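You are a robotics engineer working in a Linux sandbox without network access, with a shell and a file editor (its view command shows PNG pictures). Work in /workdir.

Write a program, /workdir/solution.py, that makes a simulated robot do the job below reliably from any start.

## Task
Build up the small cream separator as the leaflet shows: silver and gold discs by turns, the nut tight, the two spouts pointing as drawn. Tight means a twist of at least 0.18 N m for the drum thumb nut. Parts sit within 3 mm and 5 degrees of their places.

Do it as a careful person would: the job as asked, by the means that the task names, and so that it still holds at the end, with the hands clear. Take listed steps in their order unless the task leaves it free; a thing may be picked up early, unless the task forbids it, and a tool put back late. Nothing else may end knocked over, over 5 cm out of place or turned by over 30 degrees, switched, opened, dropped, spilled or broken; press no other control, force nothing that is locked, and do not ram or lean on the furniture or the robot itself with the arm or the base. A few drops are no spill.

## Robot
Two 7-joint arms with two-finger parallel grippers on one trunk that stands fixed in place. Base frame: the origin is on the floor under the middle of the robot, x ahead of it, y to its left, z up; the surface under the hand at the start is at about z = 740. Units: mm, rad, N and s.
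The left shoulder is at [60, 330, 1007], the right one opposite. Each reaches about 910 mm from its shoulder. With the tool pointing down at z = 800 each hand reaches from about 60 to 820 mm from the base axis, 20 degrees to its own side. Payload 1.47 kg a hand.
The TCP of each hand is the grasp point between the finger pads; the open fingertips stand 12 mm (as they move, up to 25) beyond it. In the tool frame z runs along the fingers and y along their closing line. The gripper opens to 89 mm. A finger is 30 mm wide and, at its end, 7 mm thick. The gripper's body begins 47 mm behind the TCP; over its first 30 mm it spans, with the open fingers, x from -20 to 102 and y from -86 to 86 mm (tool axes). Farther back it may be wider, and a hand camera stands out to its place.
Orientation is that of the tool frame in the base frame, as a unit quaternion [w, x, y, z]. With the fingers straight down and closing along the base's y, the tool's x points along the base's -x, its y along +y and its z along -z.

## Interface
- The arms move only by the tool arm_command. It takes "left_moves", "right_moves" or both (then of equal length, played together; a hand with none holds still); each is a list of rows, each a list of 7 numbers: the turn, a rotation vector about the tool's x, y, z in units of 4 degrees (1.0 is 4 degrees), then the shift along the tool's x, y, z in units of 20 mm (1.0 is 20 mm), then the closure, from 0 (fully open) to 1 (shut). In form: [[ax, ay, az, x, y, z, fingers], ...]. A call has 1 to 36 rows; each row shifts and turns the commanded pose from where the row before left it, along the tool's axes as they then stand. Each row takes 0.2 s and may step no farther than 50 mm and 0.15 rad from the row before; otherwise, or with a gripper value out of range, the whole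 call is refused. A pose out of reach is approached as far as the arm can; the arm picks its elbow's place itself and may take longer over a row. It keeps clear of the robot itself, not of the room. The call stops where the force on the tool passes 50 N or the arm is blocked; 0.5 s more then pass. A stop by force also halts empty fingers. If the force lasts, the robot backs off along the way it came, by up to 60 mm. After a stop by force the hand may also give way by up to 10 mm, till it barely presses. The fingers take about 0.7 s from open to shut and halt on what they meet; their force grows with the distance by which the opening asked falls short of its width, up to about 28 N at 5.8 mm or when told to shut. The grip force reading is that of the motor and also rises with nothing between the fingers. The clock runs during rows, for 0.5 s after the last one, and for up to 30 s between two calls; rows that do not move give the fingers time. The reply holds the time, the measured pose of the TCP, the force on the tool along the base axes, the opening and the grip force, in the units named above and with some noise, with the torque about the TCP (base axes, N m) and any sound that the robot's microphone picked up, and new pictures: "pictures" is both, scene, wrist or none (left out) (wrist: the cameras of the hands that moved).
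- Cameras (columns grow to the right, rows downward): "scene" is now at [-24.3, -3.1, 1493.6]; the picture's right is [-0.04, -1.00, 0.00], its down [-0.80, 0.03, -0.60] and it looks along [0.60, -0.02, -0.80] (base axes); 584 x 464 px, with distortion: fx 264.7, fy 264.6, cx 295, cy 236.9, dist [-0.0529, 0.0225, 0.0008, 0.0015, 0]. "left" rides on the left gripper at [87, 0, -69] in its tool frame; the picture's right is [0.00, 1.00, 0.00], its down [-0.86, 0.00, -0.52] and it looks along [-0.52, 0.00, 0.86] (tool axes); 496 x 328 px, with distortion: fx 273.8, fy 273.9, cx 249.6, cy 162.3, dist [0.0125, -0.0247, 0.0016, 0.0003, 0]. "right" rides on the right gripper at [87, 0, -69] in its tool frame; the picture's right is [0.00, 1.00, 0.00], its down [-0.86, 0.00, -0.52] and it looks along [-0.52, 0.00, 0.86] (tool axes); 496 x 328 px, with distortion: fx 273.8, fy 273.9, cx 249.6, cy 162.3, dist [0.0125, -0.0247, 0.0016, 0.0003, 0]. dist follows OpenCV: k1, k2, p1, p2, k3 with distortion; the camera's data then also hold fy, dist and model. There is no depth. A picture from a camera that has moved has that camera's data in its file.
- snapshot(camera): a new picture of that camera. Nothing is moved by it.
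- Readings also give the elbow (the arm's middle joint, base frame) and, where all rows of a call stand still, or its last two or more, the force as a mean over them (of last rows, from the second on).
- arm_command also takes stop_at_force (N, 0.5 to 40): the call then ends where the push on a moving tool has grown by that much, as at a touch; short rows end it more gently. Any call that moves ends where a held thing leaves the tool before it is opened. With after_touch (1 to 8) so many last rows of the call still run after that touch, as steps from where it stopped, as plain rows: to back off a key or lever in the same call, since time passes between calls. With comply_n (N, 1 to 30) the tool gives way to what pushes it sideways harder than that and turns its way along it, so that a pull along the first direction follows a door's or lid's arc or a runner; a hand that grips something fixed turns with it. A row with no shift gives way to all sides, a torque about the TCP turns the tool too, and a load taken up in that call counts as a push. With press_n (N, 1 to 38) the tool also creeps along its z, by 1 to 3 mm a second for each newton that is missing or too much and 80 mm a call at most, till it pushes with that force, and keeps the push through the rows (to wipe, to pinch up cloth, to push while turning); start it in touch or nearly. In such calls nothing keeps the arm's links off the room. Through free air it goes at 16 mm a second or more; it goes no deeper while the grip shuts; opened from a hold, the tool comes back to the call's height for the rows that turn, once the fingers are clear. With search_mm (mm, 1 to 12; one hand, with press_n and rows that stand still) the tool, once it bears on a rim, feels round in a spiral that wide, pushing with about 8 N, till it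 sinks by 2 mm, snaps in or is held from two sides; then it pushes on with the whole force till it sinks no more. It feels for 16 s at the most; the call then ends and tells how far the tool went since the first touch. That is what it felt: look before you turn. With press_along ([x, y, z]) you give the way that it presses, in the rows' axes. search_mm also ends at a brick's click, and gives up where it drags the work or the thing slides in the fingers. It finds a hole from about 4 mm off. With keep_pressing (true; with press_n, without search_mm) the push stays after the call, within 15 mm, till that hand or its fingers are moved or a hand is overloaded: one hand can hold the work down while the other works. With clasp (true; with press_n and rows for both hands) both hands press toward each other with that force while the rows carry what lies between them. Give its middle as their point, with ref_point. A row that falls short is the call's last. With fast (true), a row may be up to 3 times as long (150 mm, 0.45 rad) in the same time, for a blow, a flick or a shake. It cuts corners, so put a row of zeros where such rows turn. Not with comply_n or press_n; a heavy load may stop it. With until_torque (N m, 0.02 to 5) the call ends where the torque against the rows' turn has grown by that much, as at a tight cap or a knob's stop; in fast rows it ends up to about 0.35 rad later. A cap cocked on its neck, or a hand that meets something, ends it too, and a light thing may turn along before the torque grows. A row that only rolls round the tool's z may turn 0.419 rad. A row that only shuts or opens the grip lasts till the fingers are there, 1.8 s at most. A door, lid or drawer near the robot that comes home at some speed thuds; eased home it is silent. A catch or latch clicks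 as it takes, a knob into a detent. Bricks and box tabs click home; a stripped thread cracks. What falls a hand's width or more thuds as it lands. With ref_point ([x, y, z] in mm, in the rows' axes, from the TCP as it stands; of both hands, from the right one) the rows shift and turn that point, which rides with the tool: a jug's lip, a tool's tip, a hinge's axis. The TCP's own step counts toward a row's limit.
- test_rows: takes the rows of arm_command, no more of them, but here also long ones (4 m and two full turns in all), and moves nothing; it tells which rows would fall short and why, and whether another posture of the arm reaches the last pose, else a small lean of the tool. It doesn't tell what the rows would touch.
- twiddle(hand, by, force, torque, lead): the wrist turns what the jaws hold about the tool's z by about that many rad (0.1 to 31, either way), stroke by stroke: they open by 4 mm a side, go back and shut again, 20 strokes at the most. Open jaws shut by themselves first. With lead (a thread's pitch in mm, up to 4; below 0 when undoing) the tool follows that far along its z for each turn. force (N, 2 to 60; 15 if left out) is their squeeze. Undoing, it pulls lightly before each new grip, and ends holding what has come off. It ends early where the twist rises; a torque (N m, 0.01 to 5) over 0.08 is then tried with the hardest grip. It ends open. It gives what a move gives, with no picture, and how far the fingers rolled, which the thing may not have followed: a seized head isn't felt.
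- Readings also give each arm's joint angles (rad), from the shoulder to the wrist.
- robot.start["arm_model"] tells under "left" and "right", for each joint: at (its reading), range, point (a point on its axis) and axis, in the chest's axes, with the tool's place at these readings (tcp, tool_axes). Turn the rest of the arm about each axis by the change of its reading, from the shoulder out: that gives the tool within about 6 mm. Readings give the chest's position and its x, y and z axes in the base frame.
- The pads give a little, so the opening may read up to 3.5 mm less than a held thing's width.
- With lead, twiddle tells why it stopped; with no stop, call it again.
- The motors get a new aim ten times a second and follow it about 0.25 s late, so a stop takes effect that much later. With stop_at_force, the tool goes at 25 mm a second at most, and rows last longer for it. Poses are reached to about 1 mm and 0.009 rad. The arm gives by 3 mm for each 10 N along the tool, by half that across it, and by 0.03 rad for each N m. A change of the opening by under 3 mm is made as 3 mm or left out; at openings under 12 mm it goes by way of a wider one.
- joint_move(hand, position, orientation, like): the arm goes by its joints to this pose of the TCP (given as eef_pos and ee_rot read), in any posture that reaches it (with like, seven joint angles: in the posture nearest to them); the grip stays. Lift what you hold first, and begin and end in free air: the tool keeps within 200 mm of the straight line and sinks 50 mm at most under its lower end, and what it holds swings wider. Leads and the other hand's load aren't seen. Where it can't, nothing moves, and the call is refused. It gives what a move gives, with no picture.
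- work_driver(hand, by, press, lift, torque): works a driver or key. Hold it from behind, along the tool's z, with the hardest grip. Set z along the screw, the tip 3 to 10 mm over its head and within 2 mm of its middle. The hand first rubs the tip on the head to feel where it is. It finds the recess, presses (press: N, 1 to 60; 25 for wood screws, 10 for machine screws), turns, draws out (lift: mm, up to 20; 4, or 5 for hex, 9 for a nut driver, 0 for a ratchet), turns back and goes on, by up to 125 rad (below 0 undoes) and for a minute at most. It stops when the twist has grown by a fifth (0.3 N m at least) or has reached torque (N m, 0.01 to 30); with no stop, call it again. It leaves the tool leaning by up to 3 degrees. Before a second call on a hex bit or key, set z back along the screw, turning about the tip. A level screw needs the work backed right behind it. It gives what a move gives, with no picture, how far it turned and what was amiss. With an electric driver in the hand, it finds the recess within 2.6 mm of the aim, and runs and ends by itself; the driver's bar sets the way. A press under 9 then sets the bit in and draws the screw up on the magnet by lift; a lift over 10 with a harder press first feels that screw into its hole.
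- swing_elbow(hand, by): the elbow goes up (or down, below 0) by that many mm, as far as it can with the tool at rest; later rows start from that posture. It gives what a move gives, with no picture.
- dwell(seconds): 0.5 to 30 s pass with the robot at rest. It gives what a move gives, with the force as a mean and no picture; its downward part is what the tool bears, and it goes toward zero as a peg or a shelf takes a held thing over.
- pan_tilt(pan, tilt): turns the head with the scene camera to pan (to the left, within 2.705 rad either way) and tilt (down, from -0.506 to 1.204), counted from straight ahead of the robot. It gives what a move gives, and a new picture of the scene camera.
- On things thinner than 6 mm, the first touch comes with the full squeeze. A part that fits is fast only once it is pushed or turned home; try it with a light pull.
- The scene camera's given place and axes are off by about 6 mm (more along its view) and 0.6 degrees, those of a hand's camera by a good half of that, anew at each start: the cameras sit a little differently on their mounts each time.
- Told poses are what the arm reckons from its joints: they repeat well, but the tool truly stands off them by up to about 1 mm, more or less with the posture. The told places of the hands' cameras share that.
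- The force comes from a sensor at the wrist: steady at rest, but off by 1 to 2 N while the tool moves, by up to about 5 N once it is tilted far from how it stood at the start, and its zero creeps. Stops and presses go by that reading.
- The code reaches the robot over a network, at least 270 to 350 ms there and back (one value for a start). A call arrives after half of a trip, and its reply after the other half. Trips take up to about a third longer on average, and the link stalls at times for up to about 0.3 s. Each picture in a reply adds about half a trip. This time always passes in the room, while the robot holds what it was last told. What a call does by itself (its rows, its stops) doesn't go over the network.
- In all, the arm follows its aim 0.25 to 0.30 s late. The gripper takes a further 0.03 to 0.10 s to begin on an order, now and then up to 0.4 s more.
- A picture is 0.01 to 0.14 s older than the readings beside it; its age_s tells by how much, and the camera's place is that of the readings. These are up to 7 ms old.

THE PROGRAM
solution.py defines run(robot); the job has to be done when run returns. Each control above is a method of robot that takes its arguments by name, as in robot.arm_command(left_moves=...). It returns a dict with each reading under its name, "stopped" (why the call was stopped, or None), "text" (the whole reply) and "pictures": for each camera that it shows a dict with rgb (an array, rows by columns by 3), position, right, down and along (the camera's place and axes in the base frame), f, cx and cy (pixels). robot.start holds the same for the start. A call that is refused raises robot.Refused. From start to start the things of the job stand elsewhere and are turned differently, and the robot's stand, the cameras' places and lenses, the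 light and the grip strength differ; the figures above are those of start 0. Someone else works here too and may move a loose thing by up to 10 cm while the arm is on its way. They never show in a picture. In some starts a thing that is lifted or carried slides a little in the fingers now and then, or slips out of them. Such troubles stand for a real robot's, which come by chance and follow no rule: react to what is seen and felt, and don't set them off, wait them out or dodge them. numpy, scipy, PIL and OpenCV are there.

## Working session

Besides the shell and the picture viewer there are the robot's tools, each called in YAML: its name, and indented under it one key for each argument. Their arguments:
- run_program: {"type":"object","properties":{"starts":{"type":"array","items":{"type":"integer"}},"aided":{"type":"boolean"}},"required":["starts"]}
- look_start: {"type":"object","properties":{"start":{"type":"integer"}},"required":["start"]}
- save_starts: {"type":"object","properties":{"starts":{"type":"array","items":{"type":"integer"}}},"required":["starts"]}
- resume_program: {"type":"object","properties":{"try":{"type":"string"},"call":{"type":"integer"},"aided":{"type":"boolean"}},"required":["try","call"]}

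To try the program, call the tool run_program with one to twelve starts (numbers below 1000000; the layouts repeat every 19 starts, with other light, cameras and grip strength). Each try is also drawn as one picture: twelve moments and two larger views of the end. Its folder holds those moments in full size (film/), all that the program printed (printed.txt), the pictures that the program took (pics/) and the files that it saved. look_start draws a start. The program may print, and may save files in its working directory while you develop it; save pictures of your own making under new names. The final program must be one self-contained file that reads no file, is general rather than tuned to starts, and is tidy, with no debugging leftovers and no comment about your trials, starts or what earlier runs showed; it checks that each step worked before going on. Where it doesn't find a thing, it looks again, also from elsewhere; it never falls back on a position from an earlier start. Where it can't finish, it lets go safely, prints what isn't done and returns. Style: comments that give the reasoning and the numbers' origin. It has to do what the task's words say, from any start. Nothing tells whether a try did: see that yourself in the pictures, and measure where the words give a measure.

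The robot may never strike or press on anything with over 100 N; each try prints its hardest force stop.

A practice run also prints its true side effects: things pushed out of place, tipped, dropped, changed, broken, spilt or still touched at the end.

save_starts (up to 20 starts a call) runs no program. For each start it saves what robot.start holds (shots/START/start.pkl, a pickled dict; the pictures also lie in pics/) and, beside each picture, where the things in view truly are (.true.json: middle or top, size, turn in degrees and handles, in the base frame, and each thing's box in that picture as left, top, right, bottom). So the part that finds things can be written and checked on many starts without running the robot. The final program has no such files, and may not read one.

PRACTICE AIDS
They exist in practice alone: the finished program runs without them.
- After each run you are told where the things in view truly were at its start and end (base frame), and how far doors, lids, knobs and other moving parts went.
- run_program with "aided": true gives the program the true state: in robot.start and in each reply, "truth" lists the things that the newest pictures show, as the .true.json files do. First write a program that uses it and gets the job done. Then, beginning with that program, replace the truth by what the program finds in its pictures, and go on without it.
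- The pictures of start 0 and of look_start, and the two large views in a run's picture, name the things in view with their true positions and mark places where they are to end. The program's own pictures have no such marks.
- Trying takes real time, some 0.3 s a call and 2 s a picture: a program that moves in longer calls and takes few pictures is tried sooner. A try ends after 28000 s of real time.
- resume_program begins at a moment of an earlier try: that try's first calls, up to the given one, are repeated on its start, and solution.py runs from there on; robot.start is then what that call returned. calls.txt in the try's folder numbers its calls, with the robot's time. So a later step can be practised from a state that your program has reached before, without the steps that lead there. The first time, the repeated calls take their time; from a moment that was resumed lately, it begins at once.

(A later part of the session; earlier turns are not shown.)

```bash
cd /workdir; sed -n 560,1080p solution.py
```

```text
def attitudes(count):
    """Axes for a part: upright, upside down, and spread evenly in between along a golden-angle spiral."""
    tips = np.arccos(np.linspace(1, -1, count))
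    return Rotation.from_euler("ZY", np.c_[2.4 * np.arange(count), tips]).as_matrix()


def strays(view, kind, known, floor):
    """Points over this floor with a patch of this kind's colour and size that no known body explains."""
    shape, mask = SHAPES[kind], (tinted(kind, view.rgb) * view.clear).astype(np.float32)
    level = floor + min(shape.radius, shape.height) / 2
    hulls = [body.world(body.shape.hull) for body in known if body.kind != "stand"]
    for x, y, radius, top in (cylinder for body in known for cylinder in appendages(body)):
        band = turned([(radius, 0, top), (radius, 0, top - 20)], np.arange(0, 360, 30.0))
        hulls.append(band.reshape(-1, 3) + [x, y, 0])
    explained = np.zeros(mask.shape, bool)
    for hull in hulls:
        if ((hull - view.eye) @ view.axes[2]).min() > 60:
            cover = np.zeros(mask.shape, np.uint8)
            cv2.fillConvexPoly(cover, cv2.convexHull(np.round(view.project(hull)).astype(np.int32)), 1)
            if (mask * cover).sum() > 0.3 * cover.sum():
                explained |= cover > 0
    mask[explained] = 0
    size = shape.radius / view.scale(view.on_level(view.centre, level)[0])
    patches = cv2.GaussianBlur(mask, (0, 0), 0.5 * size) - 0.8 * cv2.GaussianBlur(mask, (0, 0), 1.2 * size)
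    peaks = (patches == ndimage.maximum_filter(patches, int(1.5 * size))) & (patches > 0.17)
    if not peaks.any():
        return []
    return view.on_level(np.argwhere(peaks)[np.argsort(-patches[peaks]), ::-1], level)


def tumbled(view, kind, point, floor, blockers):
    """The best few fits of a part that lies anyhow on this floor near a point. Attitudes are tried 8 degrees apart."""
    shape, scale, voted = SHAPES[kind], view.scale(point), []
    shifts, ray = grid(0.45 * shape.radius + 4, 1.5 * scale), unit(view.eye - point)
    for axes in attitudes(650):
        body = Body(kind, point - shape.height / 2 * axes[:, 2], axes)
        body.foot += (floor + 3 - body.lowest()) / ray[2] * ray
        points, tangents, _, _ = visible_outline(view, body)
        if len(points) > 20:
            thinned = slice(None, None, 1 + len(points) // 90)
            votes = view.alignment(body.world(points[thinned]), tangents[thinned] @ axes.T, shifts).mean(1)
            body.foot += shifts[votes.argmax()]
            voted.append((votes.max(), body))
    found = []
    for _, body in sorted(voted, key=lambda pair: -pair[0]):
        if len(found) < 8 and all(body.axes[:, 2] @ other.axes[:, 2] < 0.95 for other in found):
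            found.append(body)
    return sorted((judged([view], body, blockers) for body in found), key=lambda body: -body.merit)[:4]


def judged(views, body, blockers):
    """The body fitted to these pictures in any attitude, with its merit by edges and colour."""
    body = fit(views, body, (2, 2, 2, 0.08, 0.08, 0.1), blockers, body.shape.height / 2, (3.0, 2.0, 1.4, 1.2))
    body.merit = np.mean([match(view, body, blockers) * min(1.0, colouring(view, body, blockers) / 0.6)
                          for view in views])
    return body


def triangulate(views, guess, floor, blockers):
    """The part near a guess that suits all these pictures: each one's fits slide along its sight to suit the others."""
    best = judged(views, guess, blockers)
    for view in views:
        point = (best if best.merit > 0.45 else guess).middle()
        for body in tumbled(view, guess.kind, point, floor, blockers):
            shifts, votes = np.arange(-25.0, 50)[:, None] * unit(view.eye - body.middle()), 0
            for other in views:
                points, tangents, _, _ = visible_outline(other, body, blockers)
                if len(points) > 12:
                    votes = votes + other.alignment(body.world(points), tangents @ body.axes.T, shifts).mean(1)
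            body = judged(views, body.shifted(np.r_[shifts[np.argmax(votes)], 0, 0]), blockers)
            best = max(best, body, key=lambda one: one.merit)
    return best


def appendages(body):
    """Upright cylinders (x, y, radius, top) over a spout's trough, or the stand's plate corners, hub and handle."""
    if body.yaw is None or body.kind == "base":
        return np.zeros((0, 4))
    parts = [(x, y, 26, 13) for x in (-33, 33) for y in (-43, 43)]
    parts += [(x, 0, 17, 82) for x in (66, 84)] + [(x, 0, 15, 35) for x in (108, 122, 136)]
    parts = np.array([(x, 0, 13, 24) for x in range(62, 118, 11)] if body.kind in TROUGHS else parts, float)
    middles = body.foot + turned(parts[:, :3] * [1, 1, 0], np.array([body.yaw]))[0]
    return np.c_[middles[:, :2], parts[:, 2], body.foot[2] + parts[:, 3]]


def footprint(body):
    """Upright cylinders (x, y, radius, top) that cover a part."""
    foot, shape = body.foot, body.shape
    if body.tip_angle() > 10:
        hull, middle = body.world(shape.hull), body.middle()[:2]
        return np.array([(*middle, np.linalg.norm(hull[:, :2] - middle, axis=1).max(), hull[:, 2].max())])
    return np.vstack([[(*foot[:2], radius, foot[2] + top) for radius, top in shape.steps], appendages(body)])


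def overlap(one, other):
    """Whether two standing parts would take up the same room."""
    a, b = footprint(one)[:, None], footprint(other)
    return bool((np.linalg.norm(a[..., :2] - b[:, :2], axis=2) < a[..., 2] + b[:, 2] - 6).any())


def trough_direction(view, body):
    """Where a spout's trough points, or None if not most of it shows.

    The trough is 22 mm wide and reaches out to 123 mm; its top falls from 24 to
    18 mm. Its colour finds it, and its long top edges then give the direction.
    """
    def strip(angles, across, below):
        way, side = toward(angles)[:, None, None], toward(angles + 90)[:, None, None]
        out = np.arange(66.0, 119, 4)[:, None]
        local = out * way + np.array(across)[:, None, None] * side + (30.2 - 0.1 * out - below) * UP
        return (body.foot + local @ Rotation.align_vectors([body.axes[:, 2]], [UP])[0].as_matrix().T).reshape(-1, 3)

    def coloured(points):
        seen = view.shows(points, [body])
        return (tinted(body.kind, view.sample(view.rgb, view.project(points)[None]))[0] & seen).reshape(len(angles), -1)

    angles = np.arange(0.0, 360, 2)
    flanks = coloured(strip(angles, (-22, 22), 4)).mean(1)
    shares = coloured(strip(angles, (-9, -3, 3, 9), 4)).mean(1) - 0.8 * flanks
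    if shares.max() < 0.6:
        return None
    angles = angles[shares.argmax()] + np.arange(-5, 5.1, 0.25)
    points = strip(angles, (-11.2, -8, 8, 11.2), 0)
    tangents = np.repeat(toward(angles) - 0.1 * UP, len(points) // len(angles), axis=0)
    votes = (view.alignment(points, tangents)[0] * view.shows(points, [body])).reshape(len(angles), -1)
    return wrap(angles[ndimage.gaussian_filter1d(votes.mean(1), 3).argmax()])


def crank_direction(views, stand):
    """Where the crank points: the foot plate's edges (108 by 128 mm) give the line, the black hub the end."""
    angles, line = np.arange(0, 360, 0.5), np.linspace(-0.9, 0.9, 12)
    plate = [(54 * end, 64 * along, 8) for end in (-1, 1) for along in line]
    plate += [(54 * along, 64 * end, 8) for end in (-1, 1) for along in line]
    edges = stand.foot + turned(plate, angles).reshape(-1, 3)
    tangents = turned([(0, 1, 0)] * 24 + [(1, 0, 0)] * 24, angles).reshape(-1, 3)
    hub = stand.foot + turned([(x, y, 76) for x in (72, 82, 92) for y in (-7, 0, 7)], angles).reshape(-1, 3)
    votes = np.zeros(len(angles))
    for view in views:
        dark = (view.sample(view.rgb, view.project(hub)[None])[0].max(1) < 75) & view.shows(hub)
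        straight = np.concatenate([view.alignment(points, way)[0] * view.shows(points, [stand])
                                   for points, way in zip(np.split(edges, 4), np.split(tangents, 4))])
        dark = ndimage.uniform_filter1d(dark.reshape(len(angles), -1).mean(1), 60, mode="wrap")
        votes += straight.reshape(len(angles), -1).mean(1) + 0.3 * dark
    return wrap(angles[ndimage.gaussian_filter1d(votes, 2, mode="wrap").argmax()])


def socket_direction(view, base, blockers=()):
    """The turn of the drum base's square socket, and how plainly it shows.

    Four red marks on the side of the flange stand over the socket's flats.
    """
    angles = np.arange(0.0, 360, 1)
    points = base.world(turned([(34.3, 0, height) for height in (1.5, 3, 4.5)], angles).reshape(-1, 3))
    red, green, _ = view.sample(view.rgb, view.project(points)[None])[0].T
    facing = (unit(view.eye - points) * unit((points - base.foot) * [1, 1, 0])).sum(1) > 0.12
    seen = (facing & view.shows(points, blockers)).reshape(360, -1).all(1)
    redness = ((red - green) / (red + green + 30)).reshape(360, -1).mean(1)
    peaks = ndimage.gaussian_filter1d(redness, 1.5, mode="wrap") - ndimage.median_filter(redness, 25, mode="wrap")
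    peaks = (peaks * seen).reshape(4, 90).sum(0)
    return float(peaks.argmax()), peaks.max()


def find_leaflet(view):
    """The middle of the leaflet's lower edge and the direction in which it leans back, or None.

    It is an A3 sheet that leans by 27 degrees: paper inside its outline, mat below and beside it.
    """
    hue, saturation, value = np.moveaxis(cv2.cvtColor(view.rgb / 255, cv2.COLOR_RGB2HSV), -1, 0)
    mat = (hue > 70) & (hue < 190) & (saturation > 0.12)
    if not mat.any():
        return None
    bright = value > 1.4 * np.median(value[mat & (saturation >= np.median(saturation[mat]))])
    paper, mat = bright & (saturation < 0.35), mat & ~bright
    maps = [cv2.GaussianBlur(mask.astype(np.float32), (0, 0), 1.0) for mask in (paper, mat)]

    def sheet(pairs):
        return [(0.454 * up, along, 0.891 * up) for along, up in pairs]

    row = np.linspace(-195, 195, 14)
    inside = sheet([(along, 10) for along in row] + [(end * 202, up) for end in (-1, 1) for up in (25, 60, 95, 130)])
    outside = [(-14, along, 0) for along in row] + sheet([(end * 224, up) for end in (-1, 1) for up in (5, 20, 35, 50)])
    best = (0.0, np.array([750.0, -100.0, TABLE]), 0.0)
    for reach, step, swing, turn in ((480, 12, 40, 4), (15, 3, 5, 1)):
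        places = best[1] + grid(reach, step)
        for angle in best[2] + np.arange(-swing, swing + 1, turn):
            both = [view.sample(image, view.project(places[:, None] + turned(points, np.array([angle]))))
                    for image, points in zip(maps, (inside, outside))]
            votes = (both[0] * both[1]).mean(1)
            if votes.max() > best[0]:
                best = (votes.max(), places[votes.argmax()], angle)
    return best[1:] if best[0] > 0.35 else None


# The widest opening, and the hand camera's place and line of sight in tool axes, as the task gives them.
OPEN = 89.0
CAMERA = np.array([87.0, 0.0, -69.0])
SIGHT = np.array([-0.518, 0.0, 0.8555])
FINGER_BALLS = 6


def between(way, step, turn):
    """Poses along the legs of `way`, at most `step` mm and `turn` degrees apart, without the first."""
    poses = []
    for start, end in zip(way[:-1], way[1:]):
        change = end - start
        count = int(np.ceil(max(np.linalg.norm(change[:3]) / step, abs(change[3:]).sum() / turn, 1e-6)))
        poses.extend(start + change * (k + 1) / count for k in range(count))
    return np.array(poses)


def hand_balls(gap):
    """Balls (x, y, z, radius in tool axes) that cover the hand; the first FINGER_BALLS are its fingers."""
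    tip, half = finger_reach(gap), gap / 2
    pairs = [(10, half + 3.5, tip - 5, 6), (-10, half + 3.5, tip - 5, 6), (0, half + 6, tip - 22, 15),
             (0, half + 8, tip - 45, 14), *((x, 40 + 0.42 * gap, -45 - 0.27 * gap, 15) for x in (-10, 10)),
             (0, 27, -72, 29), (0, 18, -115, 38), (-48, 7, -88, 11), (-48, 7, -107, 11), (0, 46, -168, 12),
             (93, 6, -83, 23)]
    singles = [(0, 0, -72, 28), (0, 0, -160, 44), (0, 0, -205, 45), (0, 0, -250, 52), (60, 0, -105, 10)]
    return np.array([(x, side * y, z, r) for x, y, z, r in pairs for side in (-1, 1)] + singles, float)


class Hand:
    """One arm: where it can go, and the calls that move it."""

    def __init__(self, link, name):
        self.link, self.name = link, name
        self.side = 1 if name == "left" else -1
        start = link.robot.start
        self.shoulder = (np.array(start["chest position"], float)
                         + np.array(start["arm_model"][name]["point"][0]) @ np.array(start["chest axes"]))
        self.mount = np.zeros(6)
        self.opening, self.load, self.transfer = OPEN, None, None
        self.aim = self.pose()

    def read(self, what):
        return np.array(self.link.last[f"{self.name}_{what}"], float)

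    def pose(self):
        point = self.read("eef_pos")
        axes = Rotation.from_quat(np.roll(self.read("ee_rot"), -1)).as_matrix()
        return pose_of(point, axes, self.outward(point) + self.side * np.degrees(self.read("joint angles")[6]))

    def gap(self):
        return float(self.read("finger_gap"))

    def outward(self, point):
        """The heading straight away from the shoulder, where the last joint is in mid range."""
        return bearing(point[..., :3] - self.shoulder)

    def posture(self, poses):
        """Wrist, elbow, the wrist's bend and the last joint's turn, with the elbow up.

        From arm_model: the wrist lies 247 mm behind the TCP and 76 mm off the
        tool's axis, the upper arm is 298 mm long, the forearm 351 mm, and the
        forearm's own axis dips by 12.75 degrees from that line.
        """
        axes = tool_axes(poses)
        along, behind = axes[..., 2], poses[:, :3] - 247 * axes[..., 2]
        forearm = unit(behind - self.shoulder)
        for _ in range(3):
            across = forearm - along * (forearm * along).sum(1, keepdims=True)
            wrists = behind - 76 * unit(across)
            span = wrists - self.shoulder
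            length = np.clip(np.linalg.norm(span, axis=1), 100, 648)
            dip = (np.arcsin(unit(span)[:, 2])
                   - np.arccos((length ** 2 + 351 ** 2 - 298 ** 2) / (2 * 351 * length)))[:, None]
            level = toward(bearing(span))
            elbows = wrists - 351 * (level * np.cos(dip) + UP * np.sin(dip))
            forearm = level * np.cos(dip - 0.2225) + UP * np.sin(dip - 0.2225)
        bend = np.arctan2((forearm * unit(across)).sum(1), (forearm * along).sum(1))
        turn = np.arccos(np.clip((unit(across) * axes[..., 0]).sum(1), -1, 1))
        return wrists, elbows, np.degrees(bend), np.degrees(turn)

    def slack(self, poses, bent=14.5):
        """How many mm of reach are left; negative where a pose is not to be used.

        Shoulder to wrist spans 180 to 648 mm and the last joint 175 degrees each
        way. The ends are shunned, and so are the trunk, the other shoulder and the
        far side of the table, where the other arm waits. A straight wrist may flip
        over, so it has to stay `bent` by some degrees; None lets it pass through.
        """
        wrists, _, bend, turn = self.posture(poses)
        span = np.linalg.norm(wrists - self.shoulder, axis=1)
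        middles, radii = self.balls(poses, 60)
        trunk = np.hypot(middles[..., 0], np.maximum(abs(middles[..., 1]) - 150, 0)) - radii
        other = np.linalg.norm(middles - self.shoulder * [1, -1, 1], axis=2) - radii
        limits = [640 - span, span - 235, 3 * (150 - abs(poses[:, 3] - self.outward(poses))),
                  380 + self.side * poses[:, 1], trunk[:, :-3].min(1) - 80, other.min(1) - 130]
        if bent is not None:
            limits += [3 * (150 - turn), 3.4 * (bend - bent), 3 * (135 - bend)]
        return np.minimum.reduce(limits)

    def balls(self, poses, gap):
        """Middles and radii of balls that cover the hand and the forearm."""
        local = hand_balls(gap)
        middles = poses[:, None, :3] + np.einsum("nij,kj->nki", tool_axes(poses), local[:, :3])
        wrists, elbows = self.posture(poses)[:2]
        forearm = wrists[:, None] + (elbows - wrists)[:, None] * np.array([0, 0.2, 0.4, 0.6])[:, None]
        return np.concatenate([middles, forearm], 1), np.r_[local[:, 3], np.full(4, 55.0)]

    def command(self, poses, **options):
        """Send rows through these poses. True if nothing stopped them or kept them short."""
        closure = float(np.clip(1 - self.opening / OPEN, 0, 1))
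        chain = np.vstack([self.aim, poses])
        axes = tool_axes(chain)
        turns = Rotation.from_matrix(axes[:-1].transpose(0, 2, 1) @ axes[1:]).as_rotvec(degrees=True)
        shifts = np.einsum("nji,nj->ni", axes[:-1], np.diff(chain[:, :3], axis=0))
        rows = np.c_[turns / 4, shifts / 20, np.full(len(turns), closure)].tolist()
        for first in range(0, len(rows), 36):
            now = {key: value for key, value in options.items() if key != "pictures" or first + 36 >= len(rows)}
            reply = self.link.call("arm_command", **{f"{self.name}_moves": rows[first:first + 36]}, **now)
            if reply["stopped"] or "out of reach" in reply["text"]:
                self.aim = self.pose()
                return False
        # The joints stick by up to half a millimetre, so a reading corrects the aim only in part.
        drift = self.pose() - chain[-1]
        drift[3] = wrap(drift[3])
        self.aim = chain[-1] + (drift if "press_n" in options or "comply_n" in options else 0.25 * drift)
        return True

    def move(self, *way, step=35.0, settle=2, **options):
        """Go through these poses. Still rows at the end let the arm catch up with its aim."""
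        poses = between([self.aim, *way], step, 7.5)
        return self.command(np.vstack([poses] + [poses[-1]] * settle), **options)

    def must_move(self, *way, **options):
        if not self.move(*way, **options):
            raise Trouble(f"the {self.name} hand stopped short ({self.link.last['stopped'] or 'out of reach'})")

    def set_opening(self, opening, **options):
        self.opening = float(np.clip(opening, 0, OPEN))
        self.command(np.array([self.aim] * 2), **options)

    def holding(self):
        """Whether the fingers still stand on a part, short of the opening asked."""
        return self.load is not None and self.gap() > self.opening + 2.5

    def carried(self, pose):
        """The held part, were the tool at this pose."""
        axes = tool_axes(pose)
        yaw = None if self.load.yaw is None else wrap(self.load.yaw + pose[3])
        return Body(self.load.kind, pose[:3] + axes @ self.load.foot, axes @ self.load.axes, yaw, self.load.swell)

    def hold(self, body, pose):
        """Note that this body rides with the tool, which stands at this pose."""
        axes = tool_axes(pose)
        yaw = None if body.yaw is None else body.yaw - pose[3]
        self.load = Body(body.kind, (body.foot - pose[:3]) @ axes, axes.T @ body.axes, yaw, body.swell)

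    def view(self):
        """What the hand's camera sees: the last reply's picture if there is one, else a new one."""
        pictures = self.link.last.get("pictures") or {}
        if self.name not in pictures:
            pictures = self.link.call("snapshot", camera=self.name)["pictures"]
        return View(pictures[self.name], self.mount, self.pose(), self.gap())

    def sighting(self, point, distance, heading, lean):
        """The pose whose camera looks straight at a point from this far."""
        pose = np.r_[0, 0, 0, heading, lean, 0.0]
        pose[:3] = point - tool_axes(pose) @ (CAMERA + distance * SIGHT)
        return pose

    def home(self):
        """Beside the work and 300 mm over the table, out of the other arm's way."""
        return np.r_[self.shoulder[:2] + (280, self.side * 230), TABLE + 330, self.side * 40, 0, 0]

    def at_home(self):
        return np.linalg.norm(self.aim[:3] - self.home()[:3]) < 30

    def wound_up(self, far=90):
        """Whether the arm has drifted far from the elbow-up posture on which all reach is reckoned."""
        joints = np.degrees(self.read("joint angles"))
        strayed = np.linalg.norm(self.read("elbow") - self.posture(self.aim[None])[1][0])
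        swung = abs(joints[0] + self.side * self.outward(self.aim))
        return strayed > far or swung > 75 or abs(joints[4]) > 100 or joints[5] < 0

    def unwind(self):
        """Go home by the joints, into the posture with the elbow up and the last joint centred."""
        pose = self.home()
        angle = -self.side * np.radians(self.outward(pose))
        quaternion = np.roll(Rotation.from_matrix(tool_axes(pose)).as_quat(), 1)
        # The robot's search for a way may fail once and succeed the next time.
        self.link.call("joint_move", 4, hand=self.name, position=pose[:3].tolist(), orientation=quaternion.tolist(),
                       like=[angle, 0.0, 0.0, 2.0, 0.0, 1.2, 0.0])
        self.aim = self.pose()


class Link:
    """The robot, and the newest of each of its readings."""

    def __init__(self, robot):
        self.robot, self.last = robot, dict(robot.start)

    def call(self, control, tries=1, **arguments):
        try:
            reply = getattr(self.robot, control)(**arguments)
        except self.robot.Refused as refusal:
            if tries > 1:
                return self.call(control, tries - 1, **arguments)
            raise Trouble(f"{control} was refused ({refusal})") from refusal
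        self.last = {**self.last, "pictures": {}, **reply}
        return reply


def apart(middles, radii, cylinders):
    """For each pose (first axis), the least distance between its balls and upright cylinders."""
    x, y, radius, top = cylinders.T
    beside = np.hypot(middles[..., 0, None] - x, middles[..., 1, None] - y) - radius
    above = middles[..., 2, None] - top
    distance = np.where((beside > 0) & (above > 0), np.hypot(beside, above), np.maximum(beside, above))
    return (distance.min(2) - radii).min(1)


class Room:
    """What stands on the table, and the ways past it."""

    def __init__(self, hands):
        self.hands = hands
        self.stack, self.loose, self.pegs = [], [], []
        self.leaflet = self.latest = None
        self.rim_turn, self.failed, self.nut_axis = 0.0, [], UP

    def cylinders(self, without=()):
        """Everything but these bodies.

        A missing part may stand anywhere, so the table then counts as full to the
        tank's height, and the stack as bearing the part that was last brought to it.
        """
        bodies = self.stack + self.loose
        lacking = len(bodies) + sum(hand.load is not None for hand in self.hands) <= len(STEPS)
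        bodies += [self.latest] if lacking and self.latest else []
        found = [footprint(body) for body in bodies if body not in without]
        found += [[(*peg[:2], 7, TABLE + 41), (*peg[:2], 56, BOARD)] for peg in self.pegs
                  if not any(np.linalg.norm(body.foot - peg) < 8 for body in without)]
        return np.vstack(found + [(600, 0, 2000, TABLE + 112 if lacking else 0)])

    def off_axis(self, point):
        return np.linalg.norm(point[:2] - self.stack[0].foot[:2])

    def axis_of(self, body):
        """Where a part's upper end points. The nut's ends look alike, so it goes by what was last known, else up."""
        axis = body.axes[:, 2]
        return -axis if body.kind == "nut" and axis @ (self.nut_axis + 0.3 * UP) < 0 else axis

    def off_leaflet(self, points):
        """From these points to the leaning sheet or what is behind it, less 25 mm for the head camera's error."""
        middle, angle = self.leaflet
        back, along, up = np.moveaxis((points - middle) @ np.array([toward(angle), toward(angle + 90), UP]).T, -1, 0)
        return np.linalg.norm(np.maximum([0.454 * up - 0.891 * back, abs(along) - 210, up - 265], 0), axis=0) - 25

    def clearance(self, hand, poses, gap, near=(), load=None):
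        """The least distance from the hand to anything, for each pose. The fingers may be at the bodies `near`."""
        middles, radii = hand.balls(poses, gap)
        body, fingers = slice(FINGER_BALLS, None), slice(FINGER_BALLS)
        others = everything = self.cylinders([one for one in near if one.tip_angle() > 20])
        if near:
            # What the last of them lies on is no more in the fingers' way than the table is.
            others = self.cylinders(near)
            others[others[:, 3] < near[-1].lowest() + 2.5, 3] = 0
        distances = [apart(middles[:, body], radii[body], everything) + 5,
                     (middles[:, body, 2] - radii[body]).min(1) - TABLE,
                     apart(middles[:, fingers], radii[fingers], others),
                     (self.off_leaflet(middles) - radii).min(1)]
        if not near:
            distances.append((middles[:, fingers, 2] - radii[fingers]).min(1) - TABLE)
        if load is not None:
            feet = poses[:, :3] + tool_axes(poses) @ load.foot
            distances += [apart(feet[:, None], 0, others + [0, 0, load.shape.radius, 0]),
                          self.off_leaflet(feet) - load.shape.radius]
            if load.kind in TROUGHS:
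                trough = feet[:, None] + toward(load.yaw + poses[:, 3])[:, None] * np.array([70, 90, 110])[:, None]
                distances += [apart(trough + 18 * UP, 14, others), self.off_leaflet(trough).min(1) - 14]
        return np.minimum.reduce(distances)

    def note_peg(self, place):
        self.pegs = [peg for peg in self.pegs if np.linalg.norm(peg - place) > 40] + [place.copy()]

    def by_pegs(self, point):
        """Whether a point is on or at the pegs' board, whose corners lie 65 mm from the nearest peg."""
        return any(np.linalg.norm(point - peg) < 90 for peg in self.pegs)

    def free_pegs(self):
        return [peg for peg in self.pegs if all(np.linalg.norm(peg - body.foot) > 50 for body in self.loose)]

    def free_places(self, body, ground, room):
        """Places on the table with this much room round them, the nearest to a body first.

        Any point midway between two places where things have stood (`ground`) is sure to be on the table.
        """
        middles = (np.array(ground)[:, None, :2] + np.array(ground)[:, :2]).reshape(-1, 2) / 2
        middles = np.unique(np.round(middles / 20) * 20, axis=0)
        middles = np.c_[middles, np.full(len(middles), TABLE)]
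        free = np.minimum(apart(middles[:, None] - 100 * UP, 0, self.cylinders([body])[:-1]), self.off_leaflet(middles))
        return sorted(middles[free > room], key=lambda place: np.linalg.norm(place - body.foot))

    def low_ways(self, start, goal, load):
        """Ways for a held part that rise only beside the goal, the safest first.

        Should the part slip, a short fall on the bare table leaves it upright,
        while a fall on another part makes it tumble.
        """
        back, ways = bearing(start - goal), []
        others = self.cylinders()[:-1] + [0, 0, load.shape.radius, 0]
        for up, angle, beside, bend in product((0, 25, 60, 100), (0, 40, -40, 80, -80), (90, 135),
                                               (0, 80, -80, 160, -160)):
            first, high = raised(start, up), goal + np.r_[(load.shape.radius + beside) * toward(back + angle), 0, 0, 0]
            low = np.r_[high[:2], min(first[2], high[2]), high[3:]]
            ways.append([start, first, (first + low) / 2 + np.r_[bend * toward(back + 90), 0, 0, 0], low, high, goal])

        def risk(way):
            feet = between(way, 15, 90)
            feet = feet[:, :3] + tool_axes(feet) @ load.foot
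            over = apart((feet * [1, 1, 0])[:, None], 0, others) < 0
            return (0.3 + np.minimum(feet[:, 2] - TABLE, 90) / 90 + 3 * over).sum()

        return sorted(ways, key=risk)

    @staticmethod
    def short_ways(hand, start, goal):
        """Ways up, across and down, the shortest first."""
        rises, middle = (0, 30, 60, 100, 150, 210, 280), (start + goal) / 2
```

```bash
cd /workdir; sed -n 1080,1560p solution.py
```

```text
        rises, middle = (0, 30, 60, 100, 150, 210, 280), (start + goal) / 2
        inward = np.r_[-toward(hand.outward(middle)), 0, 0, 0]
        stops = [[]] + [[raised(middle, up) + back * inward] for up in (60, 160, 260) for back in (-90, 0, 110)]
        if hand.load is None:
            stops += [[raised(middle * [1, 1, 1, 1, 0, 0], up)] for up in (0, 100)]
        ways = [[start, raised(start, up), *stop, raised(goal, down), goal]
                for up, down, stop in product(rises, rises, stops)]
        return sorted(ways, key=lambda way: np.linalg.norm(np.diff(way, axis=0)[:, :3], axis=1).sum() + 20 * len(way))

    def route(self, hand, start, goal, gap, load=None):
        """The best way that is in reach and keeps 18 mm off everything, or at need 8 mm; or None."""
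        ends, tested = np.array([start, goal]), {}
        room = self.clearance(hand, ends, gap, load=load)
        least = {bent: min(0, hand.slack(ends, bent).min() - 1) for bent in (5, None)}

        def free(a, b, margin, bent):
            key = (a.tobytes(), b.tobytes(), margin, bent)
            if key not in tested:
                poses = between([a, b], 20, 10)
                tested[key] = (hand.slack(poses, bent).min() >= least[bent]
                               and self.clearance(hand, poses, gap, load=load).min() >= margin)
            return tested[key]

        ways = self.short_ways(hand, start, goal)
        if load is not None and self.off_axis(goal) < 80 < self.off_axis(start):
            ways = self.low_ways(start, goal, load) + ways
        for across, bent in ((18, 5), (18, None), (8, None)):
            for way in ways:
                # Only a leg straight up or down may pass as near to things as its end does.
                margins = [min(room[0] - 2, 0)] + [across] * (len(way) - 3)
                margins.append(min(room[1] - 2, 0 if np.allclose(way[-2][:2], goal[:2]) else across))
                if all(free(a, b, margin, bent) for a, b, margin in zip(way[:-1], way[1:], margins)):
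                    return way[1:]
        return None


# From this far over its grip the open fingers clear a part, and the camera shows all of it.
LOOK_RISE = 65


class Grip:
    """How a kind of part is held (mm, degrees).

    width: between the pads. spare: how much wider they come down. low: the
    lowest finger corner over the part's foot. depth: how far behind the
    fingertips the part's axis crosses the pads. aside: from that axis to the
    TCP, for a wall that is pinched. lean: the most that the tool may lean.
    """

    def __init__(self, width, spare, low, depth, lean, aside=0.0):
        self.width, self.opening, self.low, self.depth = width, min(width + spare, OPEN), low, depth
        self.lean, self.aside, self.rise = lean, aside, LOOK_RISE

    def height(self, lean):
        """The height of the held point over the foot, and how far toward the pad's low corner it lies."""
        back, angle = -6 * np.clip(lean / 15, -1, 1), np.radians(abs(lean))
        return self.low + self.depth * np.cos(angle) + (15 - abs(back)) * np.sin(angle), back

    def poses(self, foot, headings, lean, side):
        height, back = self.height(lean)
        poses = np.zeros((len(headings), 6))
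        poses[:, 3], poses[:, 4] = headings, lean
        held = [back, side * self.aside, finger_reach(self.width) - self.depth]
        poses[:, :3] = foot + height * UP - tool_axes(poses) @ held
        return poses


# The widths are those of the shapes above; the leans are as far as the hand stays clear of the part itself.
DISC_GRIP = Grip(56, 18, -7, 5, 40)
GRIPS = {
    "base": Grip(14, 26, 44, 12, 48),
    "silver": DISC_GRIP,
    "gold": DISC_GRIP,
    "top": Grip(22.4, 24, 17.5, 6, 32),
    "hood": Grip(67.6, 21, 16, 8, 40),
    "nut": Grip(26.4, 22, 3, 5, 40),
    "milk": Grip(5, 13, 24, 8, 32, 54.3),
    "cream": Grip(5, 13, 24, 8, 32, 54.3),
    "chamber": Grip(5, 13, 29, 8, 32, 54.3),
    "float": Grip(13.6, 22, 12.5, 6, 32),
    "tank": Grip(23.6, 30, 83, 10, 52),
}
# A disc that lies on the table offers only its 1.5 mm rim to the very fingertips.
FLAT_GRIP = Grip(56, 8, 1, 0.8, 0)
LEANS = (0, 8, 16, 24, 32, 40, 46, 52, -8, -16, -24)


def grip_for(body):
    return FLAT_GRIP if GRIPS[body.kind] is DISC_GRIP and body.foot[2] < PEG_SHOULDER - 4 else GRIPS[body.kind]


class Transfer:
    """One hand's way to take a part with a grip and to set it down at a target, over which it first rises by `lift`."""

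    def __init__(self, hand, grip, body, pick, target, place, lift, cost):
        self.hand, self.grip, self.body, self.pick = hand, grip, body, pick
        self.target, self.place, self.lift, self.cost = target, place, lift, cost


def pose_costs(room, hand, poses, rise, gap, near, least):
    """How awkward it is to come down to each pose; infinite if it is out of reach or within `least` mm of a thing."""
    slack = np.minimum(hand.slack(poses), hand.slack(raised(poses, rise)))
    costs, good = np.full(len(poses), np.inf), slack > 3
    if good.any():
        clear = np.minimum.reduce([room.clearance(hand, raised(poses[good], up), gap, near) for up in (0, 30)])
        costs[good] = np.where(clear > least, 0.08 * abs(poses[good, 3] - hand.outward(poses[good]))
                               + 0.04 * np.maximum(-hand.side * poses[good, 1], 0)
                               - 0.25 * np.minimum(slack[good], 35) - 2.0 * np.minimum(clear, 10), np.inf)
    # Each failure makes poses like it dearer, so that the next try goes about it differently.
    for pose in room.failed:
        costs += 8 * (abs(poses - pose) < [40, 40, 40, 25, 12, 90]).all(1)
    return costs


def plan_transfer(room, hand, body, target, lift, upright, least):
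    """This hand's ways to take a standing part to the place of `target`, the easiest for each lean.

    The tool keeps its lean, so the part stays upright. If the target has a yaw,
    the part has to end at it, give or take the turns after which it repeats.
    """
    grip = grip_for(body)
    stack = room.stack + [body] if room.off_axis(target.foot) < 20 else [target]
    source = room.stack + [body] if room.off_axis(body.foot) < 60 else [body]
    headings = hand.outward(body.foot) + np.arange(-140.0, 141, 10)
    if grip is FLAT_GRIP:
        headings += wrap(room.rim_turn - headings, 30)
    ends, allowed = hand.outward(target.foot) + np.arange(-140.0, 141, 10), True
    if target.yaw is not None:
        turn = target.yaw - body.yaw
        ends += wrap(headings[0] + turn - ends[0], 10)
        allowed = abs(wrap(ends - headings[:, None] - turn, PERIODS[body.kind])) < 1
    leans = [lean for lean in LEANS if abs(lean) <= (0 if upright else grip.lean)]
    for lean, side in product(leans, (-1, 1) if grip.aside else (0,)):
        picks, places = grip.poses(body.foot, headings, lean, side), grip.poses(target.foot, ends, lean, side)
        first = pose_costs(room, hand, picks, grip.rise, grip.opening, source, least)
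        # The camera should see the part past its neighbours.
        eyes = picks[:, :3] + tool_axes(picks) @ CAMERA
        sight = np.linspace(eyes, np.tile(body.at(body.shape.height), (len(eyes), 1)), 7, axis=1)
        first += 30 * (apart(sight, 6, room.cylinders(source)) < 0)
        if body.kind in TROUGHS:
            first[abs(wrap(headings + 90 * side - body.yaw)) < 40] = np.inf
        if np.isfinite(first).any():
            total = first[:, None] + pose_costs(room, hand, places, lift, grip.width + 12, stack, least)
            total = np.where(allowed, total + 0.02 * abs(ends - headings[:, None]) + max(0.6 * lean, -lean), np.inf)
            i, j = np.unravel_index(total.argmin(), total.shape)
            if np.isfinite(total[i, j]):
                yield Transfer(hand, grip, body, picks[i], target, places[j], lift, total[i, j])


class Pinch:
    """A grip across a part's widest circle, which lies `height` over its foot, for a part that lies anyhow."""

    aside = 0.0

    def __init__(self, width, height, rise=LOOK_RISE):
        self.width, self.height, self.opening, self.rise = width, height, min(width + 18, OPEN), rise
        # A part that is pinched at its very foot can be rolled further on that edge, turning between the pads.
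        self.rolls = height < 1

    def poses(self, body, headings, leans, twist):
        """Tool poses at these angles, then twisted about the part's axis; and how deep the pads take the circle.

        That is up to 8 mm, as far as the fingers' low corner stays 1.5 mm over the floor.
        """
        centre, angles = body.at(self.height), np.c_[np.zeros((len(leans), 3)), headings, leans, 0 * leans]
        axes = Rotation.from_rotvec(twist * body.axes[:, 2], degrees=True).as_matrix() @ tool_axes(angles)
        back = 6 * np.clip(axes[:, 2, 0] / -0.25, -1, 1)
        corner = abs(axes[:, 2, 0]) * (15 - abs(back)) + abs(axes[:, 2, 1]) * (self.opening / 2 + 7)
        depths = np.minimum((centre[2] - corner - body.lowest() - 1.5) / np.maximum(-axes[:, 2, 2], 0.01), 8)
        points = centre - np.einsum("nij,nj->ni", axes, np.c_[back, 0 * back, finger_reach(self.width) - depths])
        return np.array([pose_of(*one) for one in zip(points, axes, headings)]), depths


DISC_PINCH = Pinch(56, 0.75)
PINCHES = {"base": Pinch(67.6, 3.5), "silver": DISC_PINCH, "gold": DISC_PINCH, "top": Pinch(56.6, 0.75),
           "hood": Pinch(67.6, 16), "nut": Pinch(26.4, 6.5), "float": Pinch(49.2, 5)}
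# A nut that stands on an end is pinched near the upper one, where the fingers have room to lean far.
# A hand that leans so far sees it only from a lesser height.
END_PINCH = Pinch(26.4, 11, 40)
# A disc that is rolled down to this tilt falls onto its foot, as it topples only at 73 degrees.
ROLLED = 38.0


def pinch_for(body):
    return END_PINCH if body.kind == "nut" and body.tip_angle() < 20 else PINCHES[body.kind]


def pinch_picks(room, hand, body, headings, leans, least):
    """For each heading and lean, the cost and the pose of the best pinch of a fallen part."""
    pinch = pinch_for(body)
    near = room.stack + [body] if room.off_axis(body.at(pinch.height)) < 60 else [body]
    best, picks = np.full(len(leans), np.inf), np.zeros((len(leans), 6))
    for twist in (0,) if abs(body.axes[2, 2]) > 0.99 else (0, 18, -18, 35, -35):
        poses, depths = pinch.poses(body, headings, leans, twist)
        costs = pose_costs(room, hand, poses, pinch.rise, pinch.opening, near, least)
        costs += 4 * (8 - depths) + 0.3 * abs(twist)
        better = (costs < best) & (depths > 1.5)
        best[better], picks[better] = costs[better], poses[better]
    return best, picks


def pinch_releases(room, hand, kind, places, leans):
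    """Costs and poses for letting go, by place, heading and lean: as low as leaves the hand 6 mm over the table."""
    pinch = PINCHES[kind]
    spots = np.array([(*place, hand.outward(place) + turn, lean, 0)
                      for place in places for turn in range(-180, 180, 15) for lean in leans])
    balls = hand_balls(pinch.opening)
    spots[:, 2] += 6 + (balls[:, 3] - tool_axes(spots)[:, 2] @ balls[:, :3].T).max(1)
    ahead = np.c_[toward(spots[:, 3]), 0 * spots[:, :3]]
    # Rolling a disc on its edge takes the hand up to 22 mm ahead or back.
    ends = [raised(spots + far * ahead, abs(far) / 2) for far in ((-22, 0, 22) if pinch.rolls else (0,))]
    costs = np.maximum.reduce([pose_costs(room, hand, poses, 60, pinch.opening, [Body(kind, places[0])], 4.0)
                               for poses in ends])
    # The part may roll a little, and the fingers then have to come straight down on it, which they can within 715 mm.
    costs += 0.3 * np.maximum(np.linalg.norm((spots[:, :3] - hand.shoulder)[:, :2], axis=1) - 600, 0)
    return costs.reshape(len(places), -1, len(leans)), spots.reshape(len(places), -1, len(leans), 6)


def plan_righting(room, hand, body, places, least):
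    """This hand's ways to swing a fallen part about its level diameter and to let it go nearly upright.

    From there it rocks onto its foot. Where the hand has no room for the swing,
    the part is just laid where the hand could lean over it by 60 degrees.
    """
    pinch, shape, axis = pinch_for(body), body.shape, room.axis_of(body)
    centre, leans = body.at(pinch.height), np.arange(-60.0, 86, 5)
    turns = np.arange(0.0, 360, 15) if abs(axis[2]) > 0.99 else bearing(axis) + np.array([0, 180])
    headings, tilts = np.array(list(product(hand.outward(centre) + wrap(turns - hand.outward(centre)), leans))).T
    first, picks = pinch_picks(room, hand, body, headings, tilts, least)
    if not np.isfinite(first).any():
        return
    second, spots = pinch_releases(room, hand, body.kind, places, leans)
    roomy = second[..., list(leans).index(60)]
    hull = (shape.hull - pinch.height * UP) * (axis @ body.axes[:, 2])
    topples = np.degrees(np.arctan2(shape.radius, shape.height / 2))
    for index in np.nonzero(np.isfinite(first))[0]:
        pick, cost, tilt = picks[index], first[index], tilts[index]
        tip = np.degrees(np.arctan2(axis @ toward(headings[index]), axis[2]))
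        over = (centre - pick[:3]) @ tool_axes(pick)
        for number, lean in enumerate(leans):
            costs, left = second[..., number], wrap(tip - lean + tilt)
            if lean == tilt and abs(left) > topples - 10:
                costs = costs + 300 + (roomy if tip < 0 or abs(tip) > 170 else np.roll(roomy, 12, axis=1))
            elif abs(left) > (95 if pinch.rolls else max(topples - 10, abs(tip) - 90)):
                continue
            place = spots[..., number, :].reshape(-1, 6)[costs.argmin()]
            last = np.radians(min(abs(left), ROLLED) if pinch.rolls and abs(left) <= 95 else left)
            lowest = (hull @ [np.sin(last), 0, np.cos(last)]).min()
            drop = max(place[2] + tool_axes(place)[2] @ over + lowest - TABLE, 0)
            total = (cost + costs.min() + max(abs(left) - 12, 0.2 * abs(left)) + 0.15 * (abs(tilt) + abs(lean))
                     + (4.0 if pinch.rolls else 0.8) * drop)
            if np.isfinite(total):
                yield Transfer(hand, pinch, body, pick, Body(body.kind, np.r_[place[:2], TABLE]), place, 60, total)


class Fingertip:
    """No grip at all: the shut fingers bear on a low part from above, to drag it to where it can be taken."""

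    opening, rise = 0.0, LOOK_RISE


def drag_shifts(room, body, ground):
    """Level shifts that leave a low part sure to be on the table and scrape nothing on the way, the shortest first."""
    middle, others = body.middle(), room.cylinders([body])[:-1]
    others = others[others[:, 3] > body.lowest() + 2.5]
    outline = cv2.convexHull(np.float32([middle, *ground])[:, :2].copy())
    for length in (50, 90, 130, 170):
        shifts, scrapes = length * toward(np.arange(0.0, 360, 10)), []
        for shift in shifts:
            line = np.linspace(middle, middle + shift, 12) - 200 * UP
            free = np.minimum(apart(line[:, None], body.shape.radius, others), 5)
            # The cylinders are oversize, so the part may stay as near to them as it already is.
            fits = cv2.pointPolygonTest(outline, line[-1, :2].tolist(), True) > -20 and free.min() > min(free[0], 0) - 3
            scrapes.append(-free.sum() if fits and free[-1] > 0 else np.inf)
        yield from (shifts[index] for index in np.argsort(scrapes) if np.isfinite(scrapes[index]))


def plan_drag(room, hand, body, shift):
    """This hand's way to drag a part by this shift, with the fingertips' lowest edge on its middle."""
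    poses = np.array([(0, 0, 0, hand.outward(body.foot) + turn, lean, 0) for turn in range(-140, 141, 10)
                      for lean in LEANS])
    edges = np.c_[-15 * np.sign(poses[:, 4]), np.tile((0, finger_reach(0)), (len(poses), 1))]
    top = np.r_[body.middle()[:2], body.world(body.shape.hull)[:, 2].max()]
    poses[:, :3] = top - np.einsum("nij,nj->ni", tool_axes(poses), edges)
    step = np.r_[shift, 0, 0, 0]
    costs = np.maximum.reduce([pose_costs(room, hand, poses + share * step, LOOK_RISE, 0, [body], 3.0)
                               for share in np.linspace(0, 1, 5)]) + 0.2 * abs(poses[:, 4] - 16)
    if np.isfinite(costs.min()):
        pick = poses[costs.argmin()]
        yield Transfer(hand, Fingertip(), body, pick, body.shifted(step), pick + step, 40, costs.min())


# From 450 mm a hand's camera takes in 800 by 540 mm, so these views cover all that the arms can reach.
SURVEY = {"left": [(400, 280), (760, 270)], "right": [(420, -150), (460, -520), (720, -470), (760, -120)]}
# How often a step is begun anew before it is given up.
TRIES = 6


class Lookout:
    """Moves the hands about, and keeps track of where things are."""

    def __init__(self, robot):
        self.link = Link(robot)
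        self.hands = [Hand(self.link, "left"), Hand(self.link, "right")]
        self.room = Room(self.hands)
        self.centres = {}
        self.hints, self.ground, self.doubted, self.suspected, self.fallen = [], [], [], [], set()

    def travel(self, hand, goal, **options):
        way = self.room.route(hand, hand.aim, goal, max(hand.gap(), hand.opening), hand.load)
        if way is None:
            raise Trouble(f"there is no free way for the {hand.name} hand")
        hand.must_move(*way, **options)

    def park(self, hand):
        try:
            if not hand.at_home():
                self.travel(hand, hand.home())
        except Trouble:
            # Where rows fall short, the joints still find a way. It may dip by 50 mm, so the hand first rises.
            clear = self.room.cylinders()[:, 3].max() + 80
            for inward in (0, 80):
                if hand.aim[2] < clear:
                    nearer = hand.aim[:3] - inward * toward(hand.outward(hand.aim))
                    hand.move(np.r_[nearer[:2], clear + 20, hand.aim[3:]])
            if hand.aim[2] < clear or hand.load:
                raise
        if hand.wound_up() or not hand.at_home():
            hand.unwind()

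    def go(self, hand, goal):
        """Move there past everything, once the other arm is out of the way, and take a picture."""
        self.park(self.hands[hand is self.hands[0]])
        if hand.load is None and hand.wound_up(160):
            self.park(hand)
        self.travel(hand, goal, pictures="wrist")
        return hand.view()

    def look_at(self, hand, point, distance, lean=31, swing=0):
        """A picture of a point from the clear pose nearest to the wanted one; None if the hand gets to no such pose.

        At a lean of 31 degrees the camera looks straight down.
        """
        choices = [(abs(tilt - lean) + 0.3 * abs(turn - swing) + 60 * abs(far - 1),
                    hand.sighting(point, far * distance, hand.outward(point) + turn, tilt))
                   for tilt in (0, 10, 20, 31, 40, 50) for turn in range(-120, 121, 20) for far in (0.85, 1, 1.2)]
        poses = np.array([pose for _, pose in sorted(choices, key=lambda choice: choice[0])])
        poses = poses[hand.slack(poses) > 12]
        if len(poses):
            poses = poses[self.room.clearance(hand, poses, max(hand.gap(), hand.opening)) > 22]
        if not len(poses):
            return None
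        eyes, points = poses[:, :3] + tool_axes(poses) @ CAMERA, np.tile(point, (len(poses), 1))
        hidden = np.any([body.hides(points, eyes) for body in self.room.stack + self.room.loose], 0)
        try:
            return self.go(hand, poses[hidden.argmin()])
        except Trouble:
            self.park(hand)
            return None

    def nearest_hand(self, point):
        return min(self.hands, key=lambda hand: np.linalg.norm(point - hand.shoulder))

    def find_stand(self):
        """Clear the head camera's view, and find the stand and the leaflet with it."""
        for hand in self.hands:
            hand.unwind()
        stand = None
        for pan, tilt in ((-0.1, 0.92), (0.3, 0.85), (-0.5, 0.85), (0.0, 0.7), (0.1, 1.1)):
            view = View(self.link.call("pan_tilt", pan=pan, tilt=tilt)["pictures"]["scene"])
            stands = [body for body in detect(view, ["stand"]) if body.merit > 0.55]
            stand = stand or max(stands, key=lambda body: body.merit, default=None)
            self.room.leaflet = self.room.leaflet or find_leaflet(view)
            if stand and self.room.leaflet:
                self.room.stack = [stand]
                return
        raise Trouble("the stand and the leaflet were not found")

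    def set_camera(self, hand):
        """Calibrate a hand's camera on the stand. Returns the views taken, the one from afar first."""
        hand.opening = 0
        far = self.look_at(hand, self.room.stack[0].at(60), 400)
        if far is None:
            raise Trouble(f"the {hand.name} hand can't look at the stand")
        stand = Body("stand", locate(far, self.room.stack[0], grid(40, 1.5), STANDING).foot)
        views = [self.look_at(hand, stand.at(105), 180, lean, swing)
                 for lean, swing in ((40, -60), (0, -80), (0, 0), (40, 0), (40, 60), (0, 80))]
        views = [view for view in views if view]
        mount, stand, quality = calibrate(views, stand) if len(views) > 3 else (None, None, 0)
        if quality < 0.55:
            raise Trouble(f"the {hand.name} camera could not be set by the stand")
        hand.mount = mount
        far.remount(mount)
        # Each arm keeps its own measure of the stand, which has that arm's errors in it.
        self.centres[hand] = self.room.stack[0].foot = stand.foot
        return [far, *views]

    def survey(self):
        """Calibrate both cameras, and find the crank and the parts."""
        wide, close = [], []
        for hand in self.hands[::-1]:
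            views = self.set_camera(hand)
            close += views
            wide += views[:1] + [self.look_at(hand, np.r_[spot, TABLE], 450) for spot in SURVEY[hand.name]]
        self.room.stack[0].yaw = crank_direction(close, self.room.stack[0])
        self.take_stock([view for view in wide if view])
        self.search()

    def wanted(self):
        return [kind for kind, _ in STEPS[len(self.room.stack) - 1:]]

    def missing(self):
        kinds = self.wanted()
        for body in self.room.loose:
            kinds.remove(body.kind)
        return kinds

    def take_stock(self, views):
        """Add the missing parts that these pictures show: large ones first, and no two in one place."""
        found = []
        for view in views:
            for body in detect(view, [kind for kind in SHAPES if kind in set(self.missing()) - self.fallen]):
                if body.kind in TROUGHS:
                    body.yaw = trough_direction(view, body)
                if body.kind not in TROUGHS or body.yaw is not None:
                    found.append(body)
        for body in sorted(found, key=lambda body: (list(SHAPES).index(body.kind), -body.merit)):
            if (body.merit > 0.62 and body.kind in self.missing()
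                    and not any(overlap(body, other) for other in self.room.loose + self.room.stack[:1])):
                self.room.loose.append(body)
                self.ground.append(body.foot)
                if body.foot[2] > TABLE + 10:
                    self.room.note_peg(body.foot)

    def lose(self, body):
        """A part is not where it was; it will be looked for round that place first."""
        self.room.loose.remove(body)
        self.hints.append(body.foot)

    def tall_parts(self, point):
        """The loose parts that a hand's body could meet with its fingers on the table at this point."""
        return [body for body in self.room.loose
                if body.shape.height > 35 and np.linalg.norm((body.foot - point)[:2]) < 300]

    def lose_round(self, point):
        """After an unforeseen touch at this point, the tall parts round it are looked for anew."""
        for body in self.tall_parts(point):
            self.lose(body)

    def measure(self, hand, view, guess, floor):
        """A part that lies anyhow near a guess, by this picture and two more from other sides; or None."""
        swing = view.tool[3] - hand.outward(guess.middle())
        views = [self.look_at(hand, guess.middle(), 280, 0, wrap(swing + turn)) for turn in (120, -120)]
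        views = [view] + [other for other in views if other]
        body = triangulate(views, guess, floor, self.neighbours(guess))
        if len(views) < 2 or body.merit < 0.65 or body.lowest() < TABLE - 6:
            return None
        # It may be a part that is known already, or a piece of a trough or of the crank.
        for other in self.room.loose + self.room.stack:
            if other.shape is body.shape and np.linalg.norm(body.middle() - other.middle()) < 12:
                return None
            if len(appendages(other)) and apart(body.middle()[None, None], 0, appendages(other)) < -2:
                return None
        if body.kind == "nut" and body.tip_angle() > 90:
            body = Body("nut", body.at(body.shape.height), body.axes * [1, -1, -1])
        # Views that are nearly alike tell the height poorly, but with nothing near it a part can only be on the table.
        alone = apart((body.middle() - 200 * UP)[None, None], 0, self.room.cylinders()[:-1])[0] > body.shape.radius + 10
        rest = TABLE if alone else min((TABLE, BOARD, PEG_SHOULDER), key=lambda level: abs(level - body.lowest()))
        if alone or abs(rest - body.lowest()) < 4:
            body = Body(body.kind, body.foot, np.eye(3) if body.tip_angle() < 5 else body.axes)
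            body.foot[2] += rest - body.lowest()
        if body.kind in TROUGHS:
            yaws = [yaw for view in views if (yaw := trough_direction(view, body)) is not None]
            body.yaw = yaws[0] if yaws else None
        return None if body.kind in TROUGHS and body.yaw is None else body

    def may_lie_at(self, point, tried):
        return (self.room.off_leaflet(point) > 0 and min(np.linalg.norm(point - place) for place in self.ground) < 300
                and all(np.linalg.norm((point - place)[:2]) > 25 for place in tried))

    def on_table(self, view, point):
```

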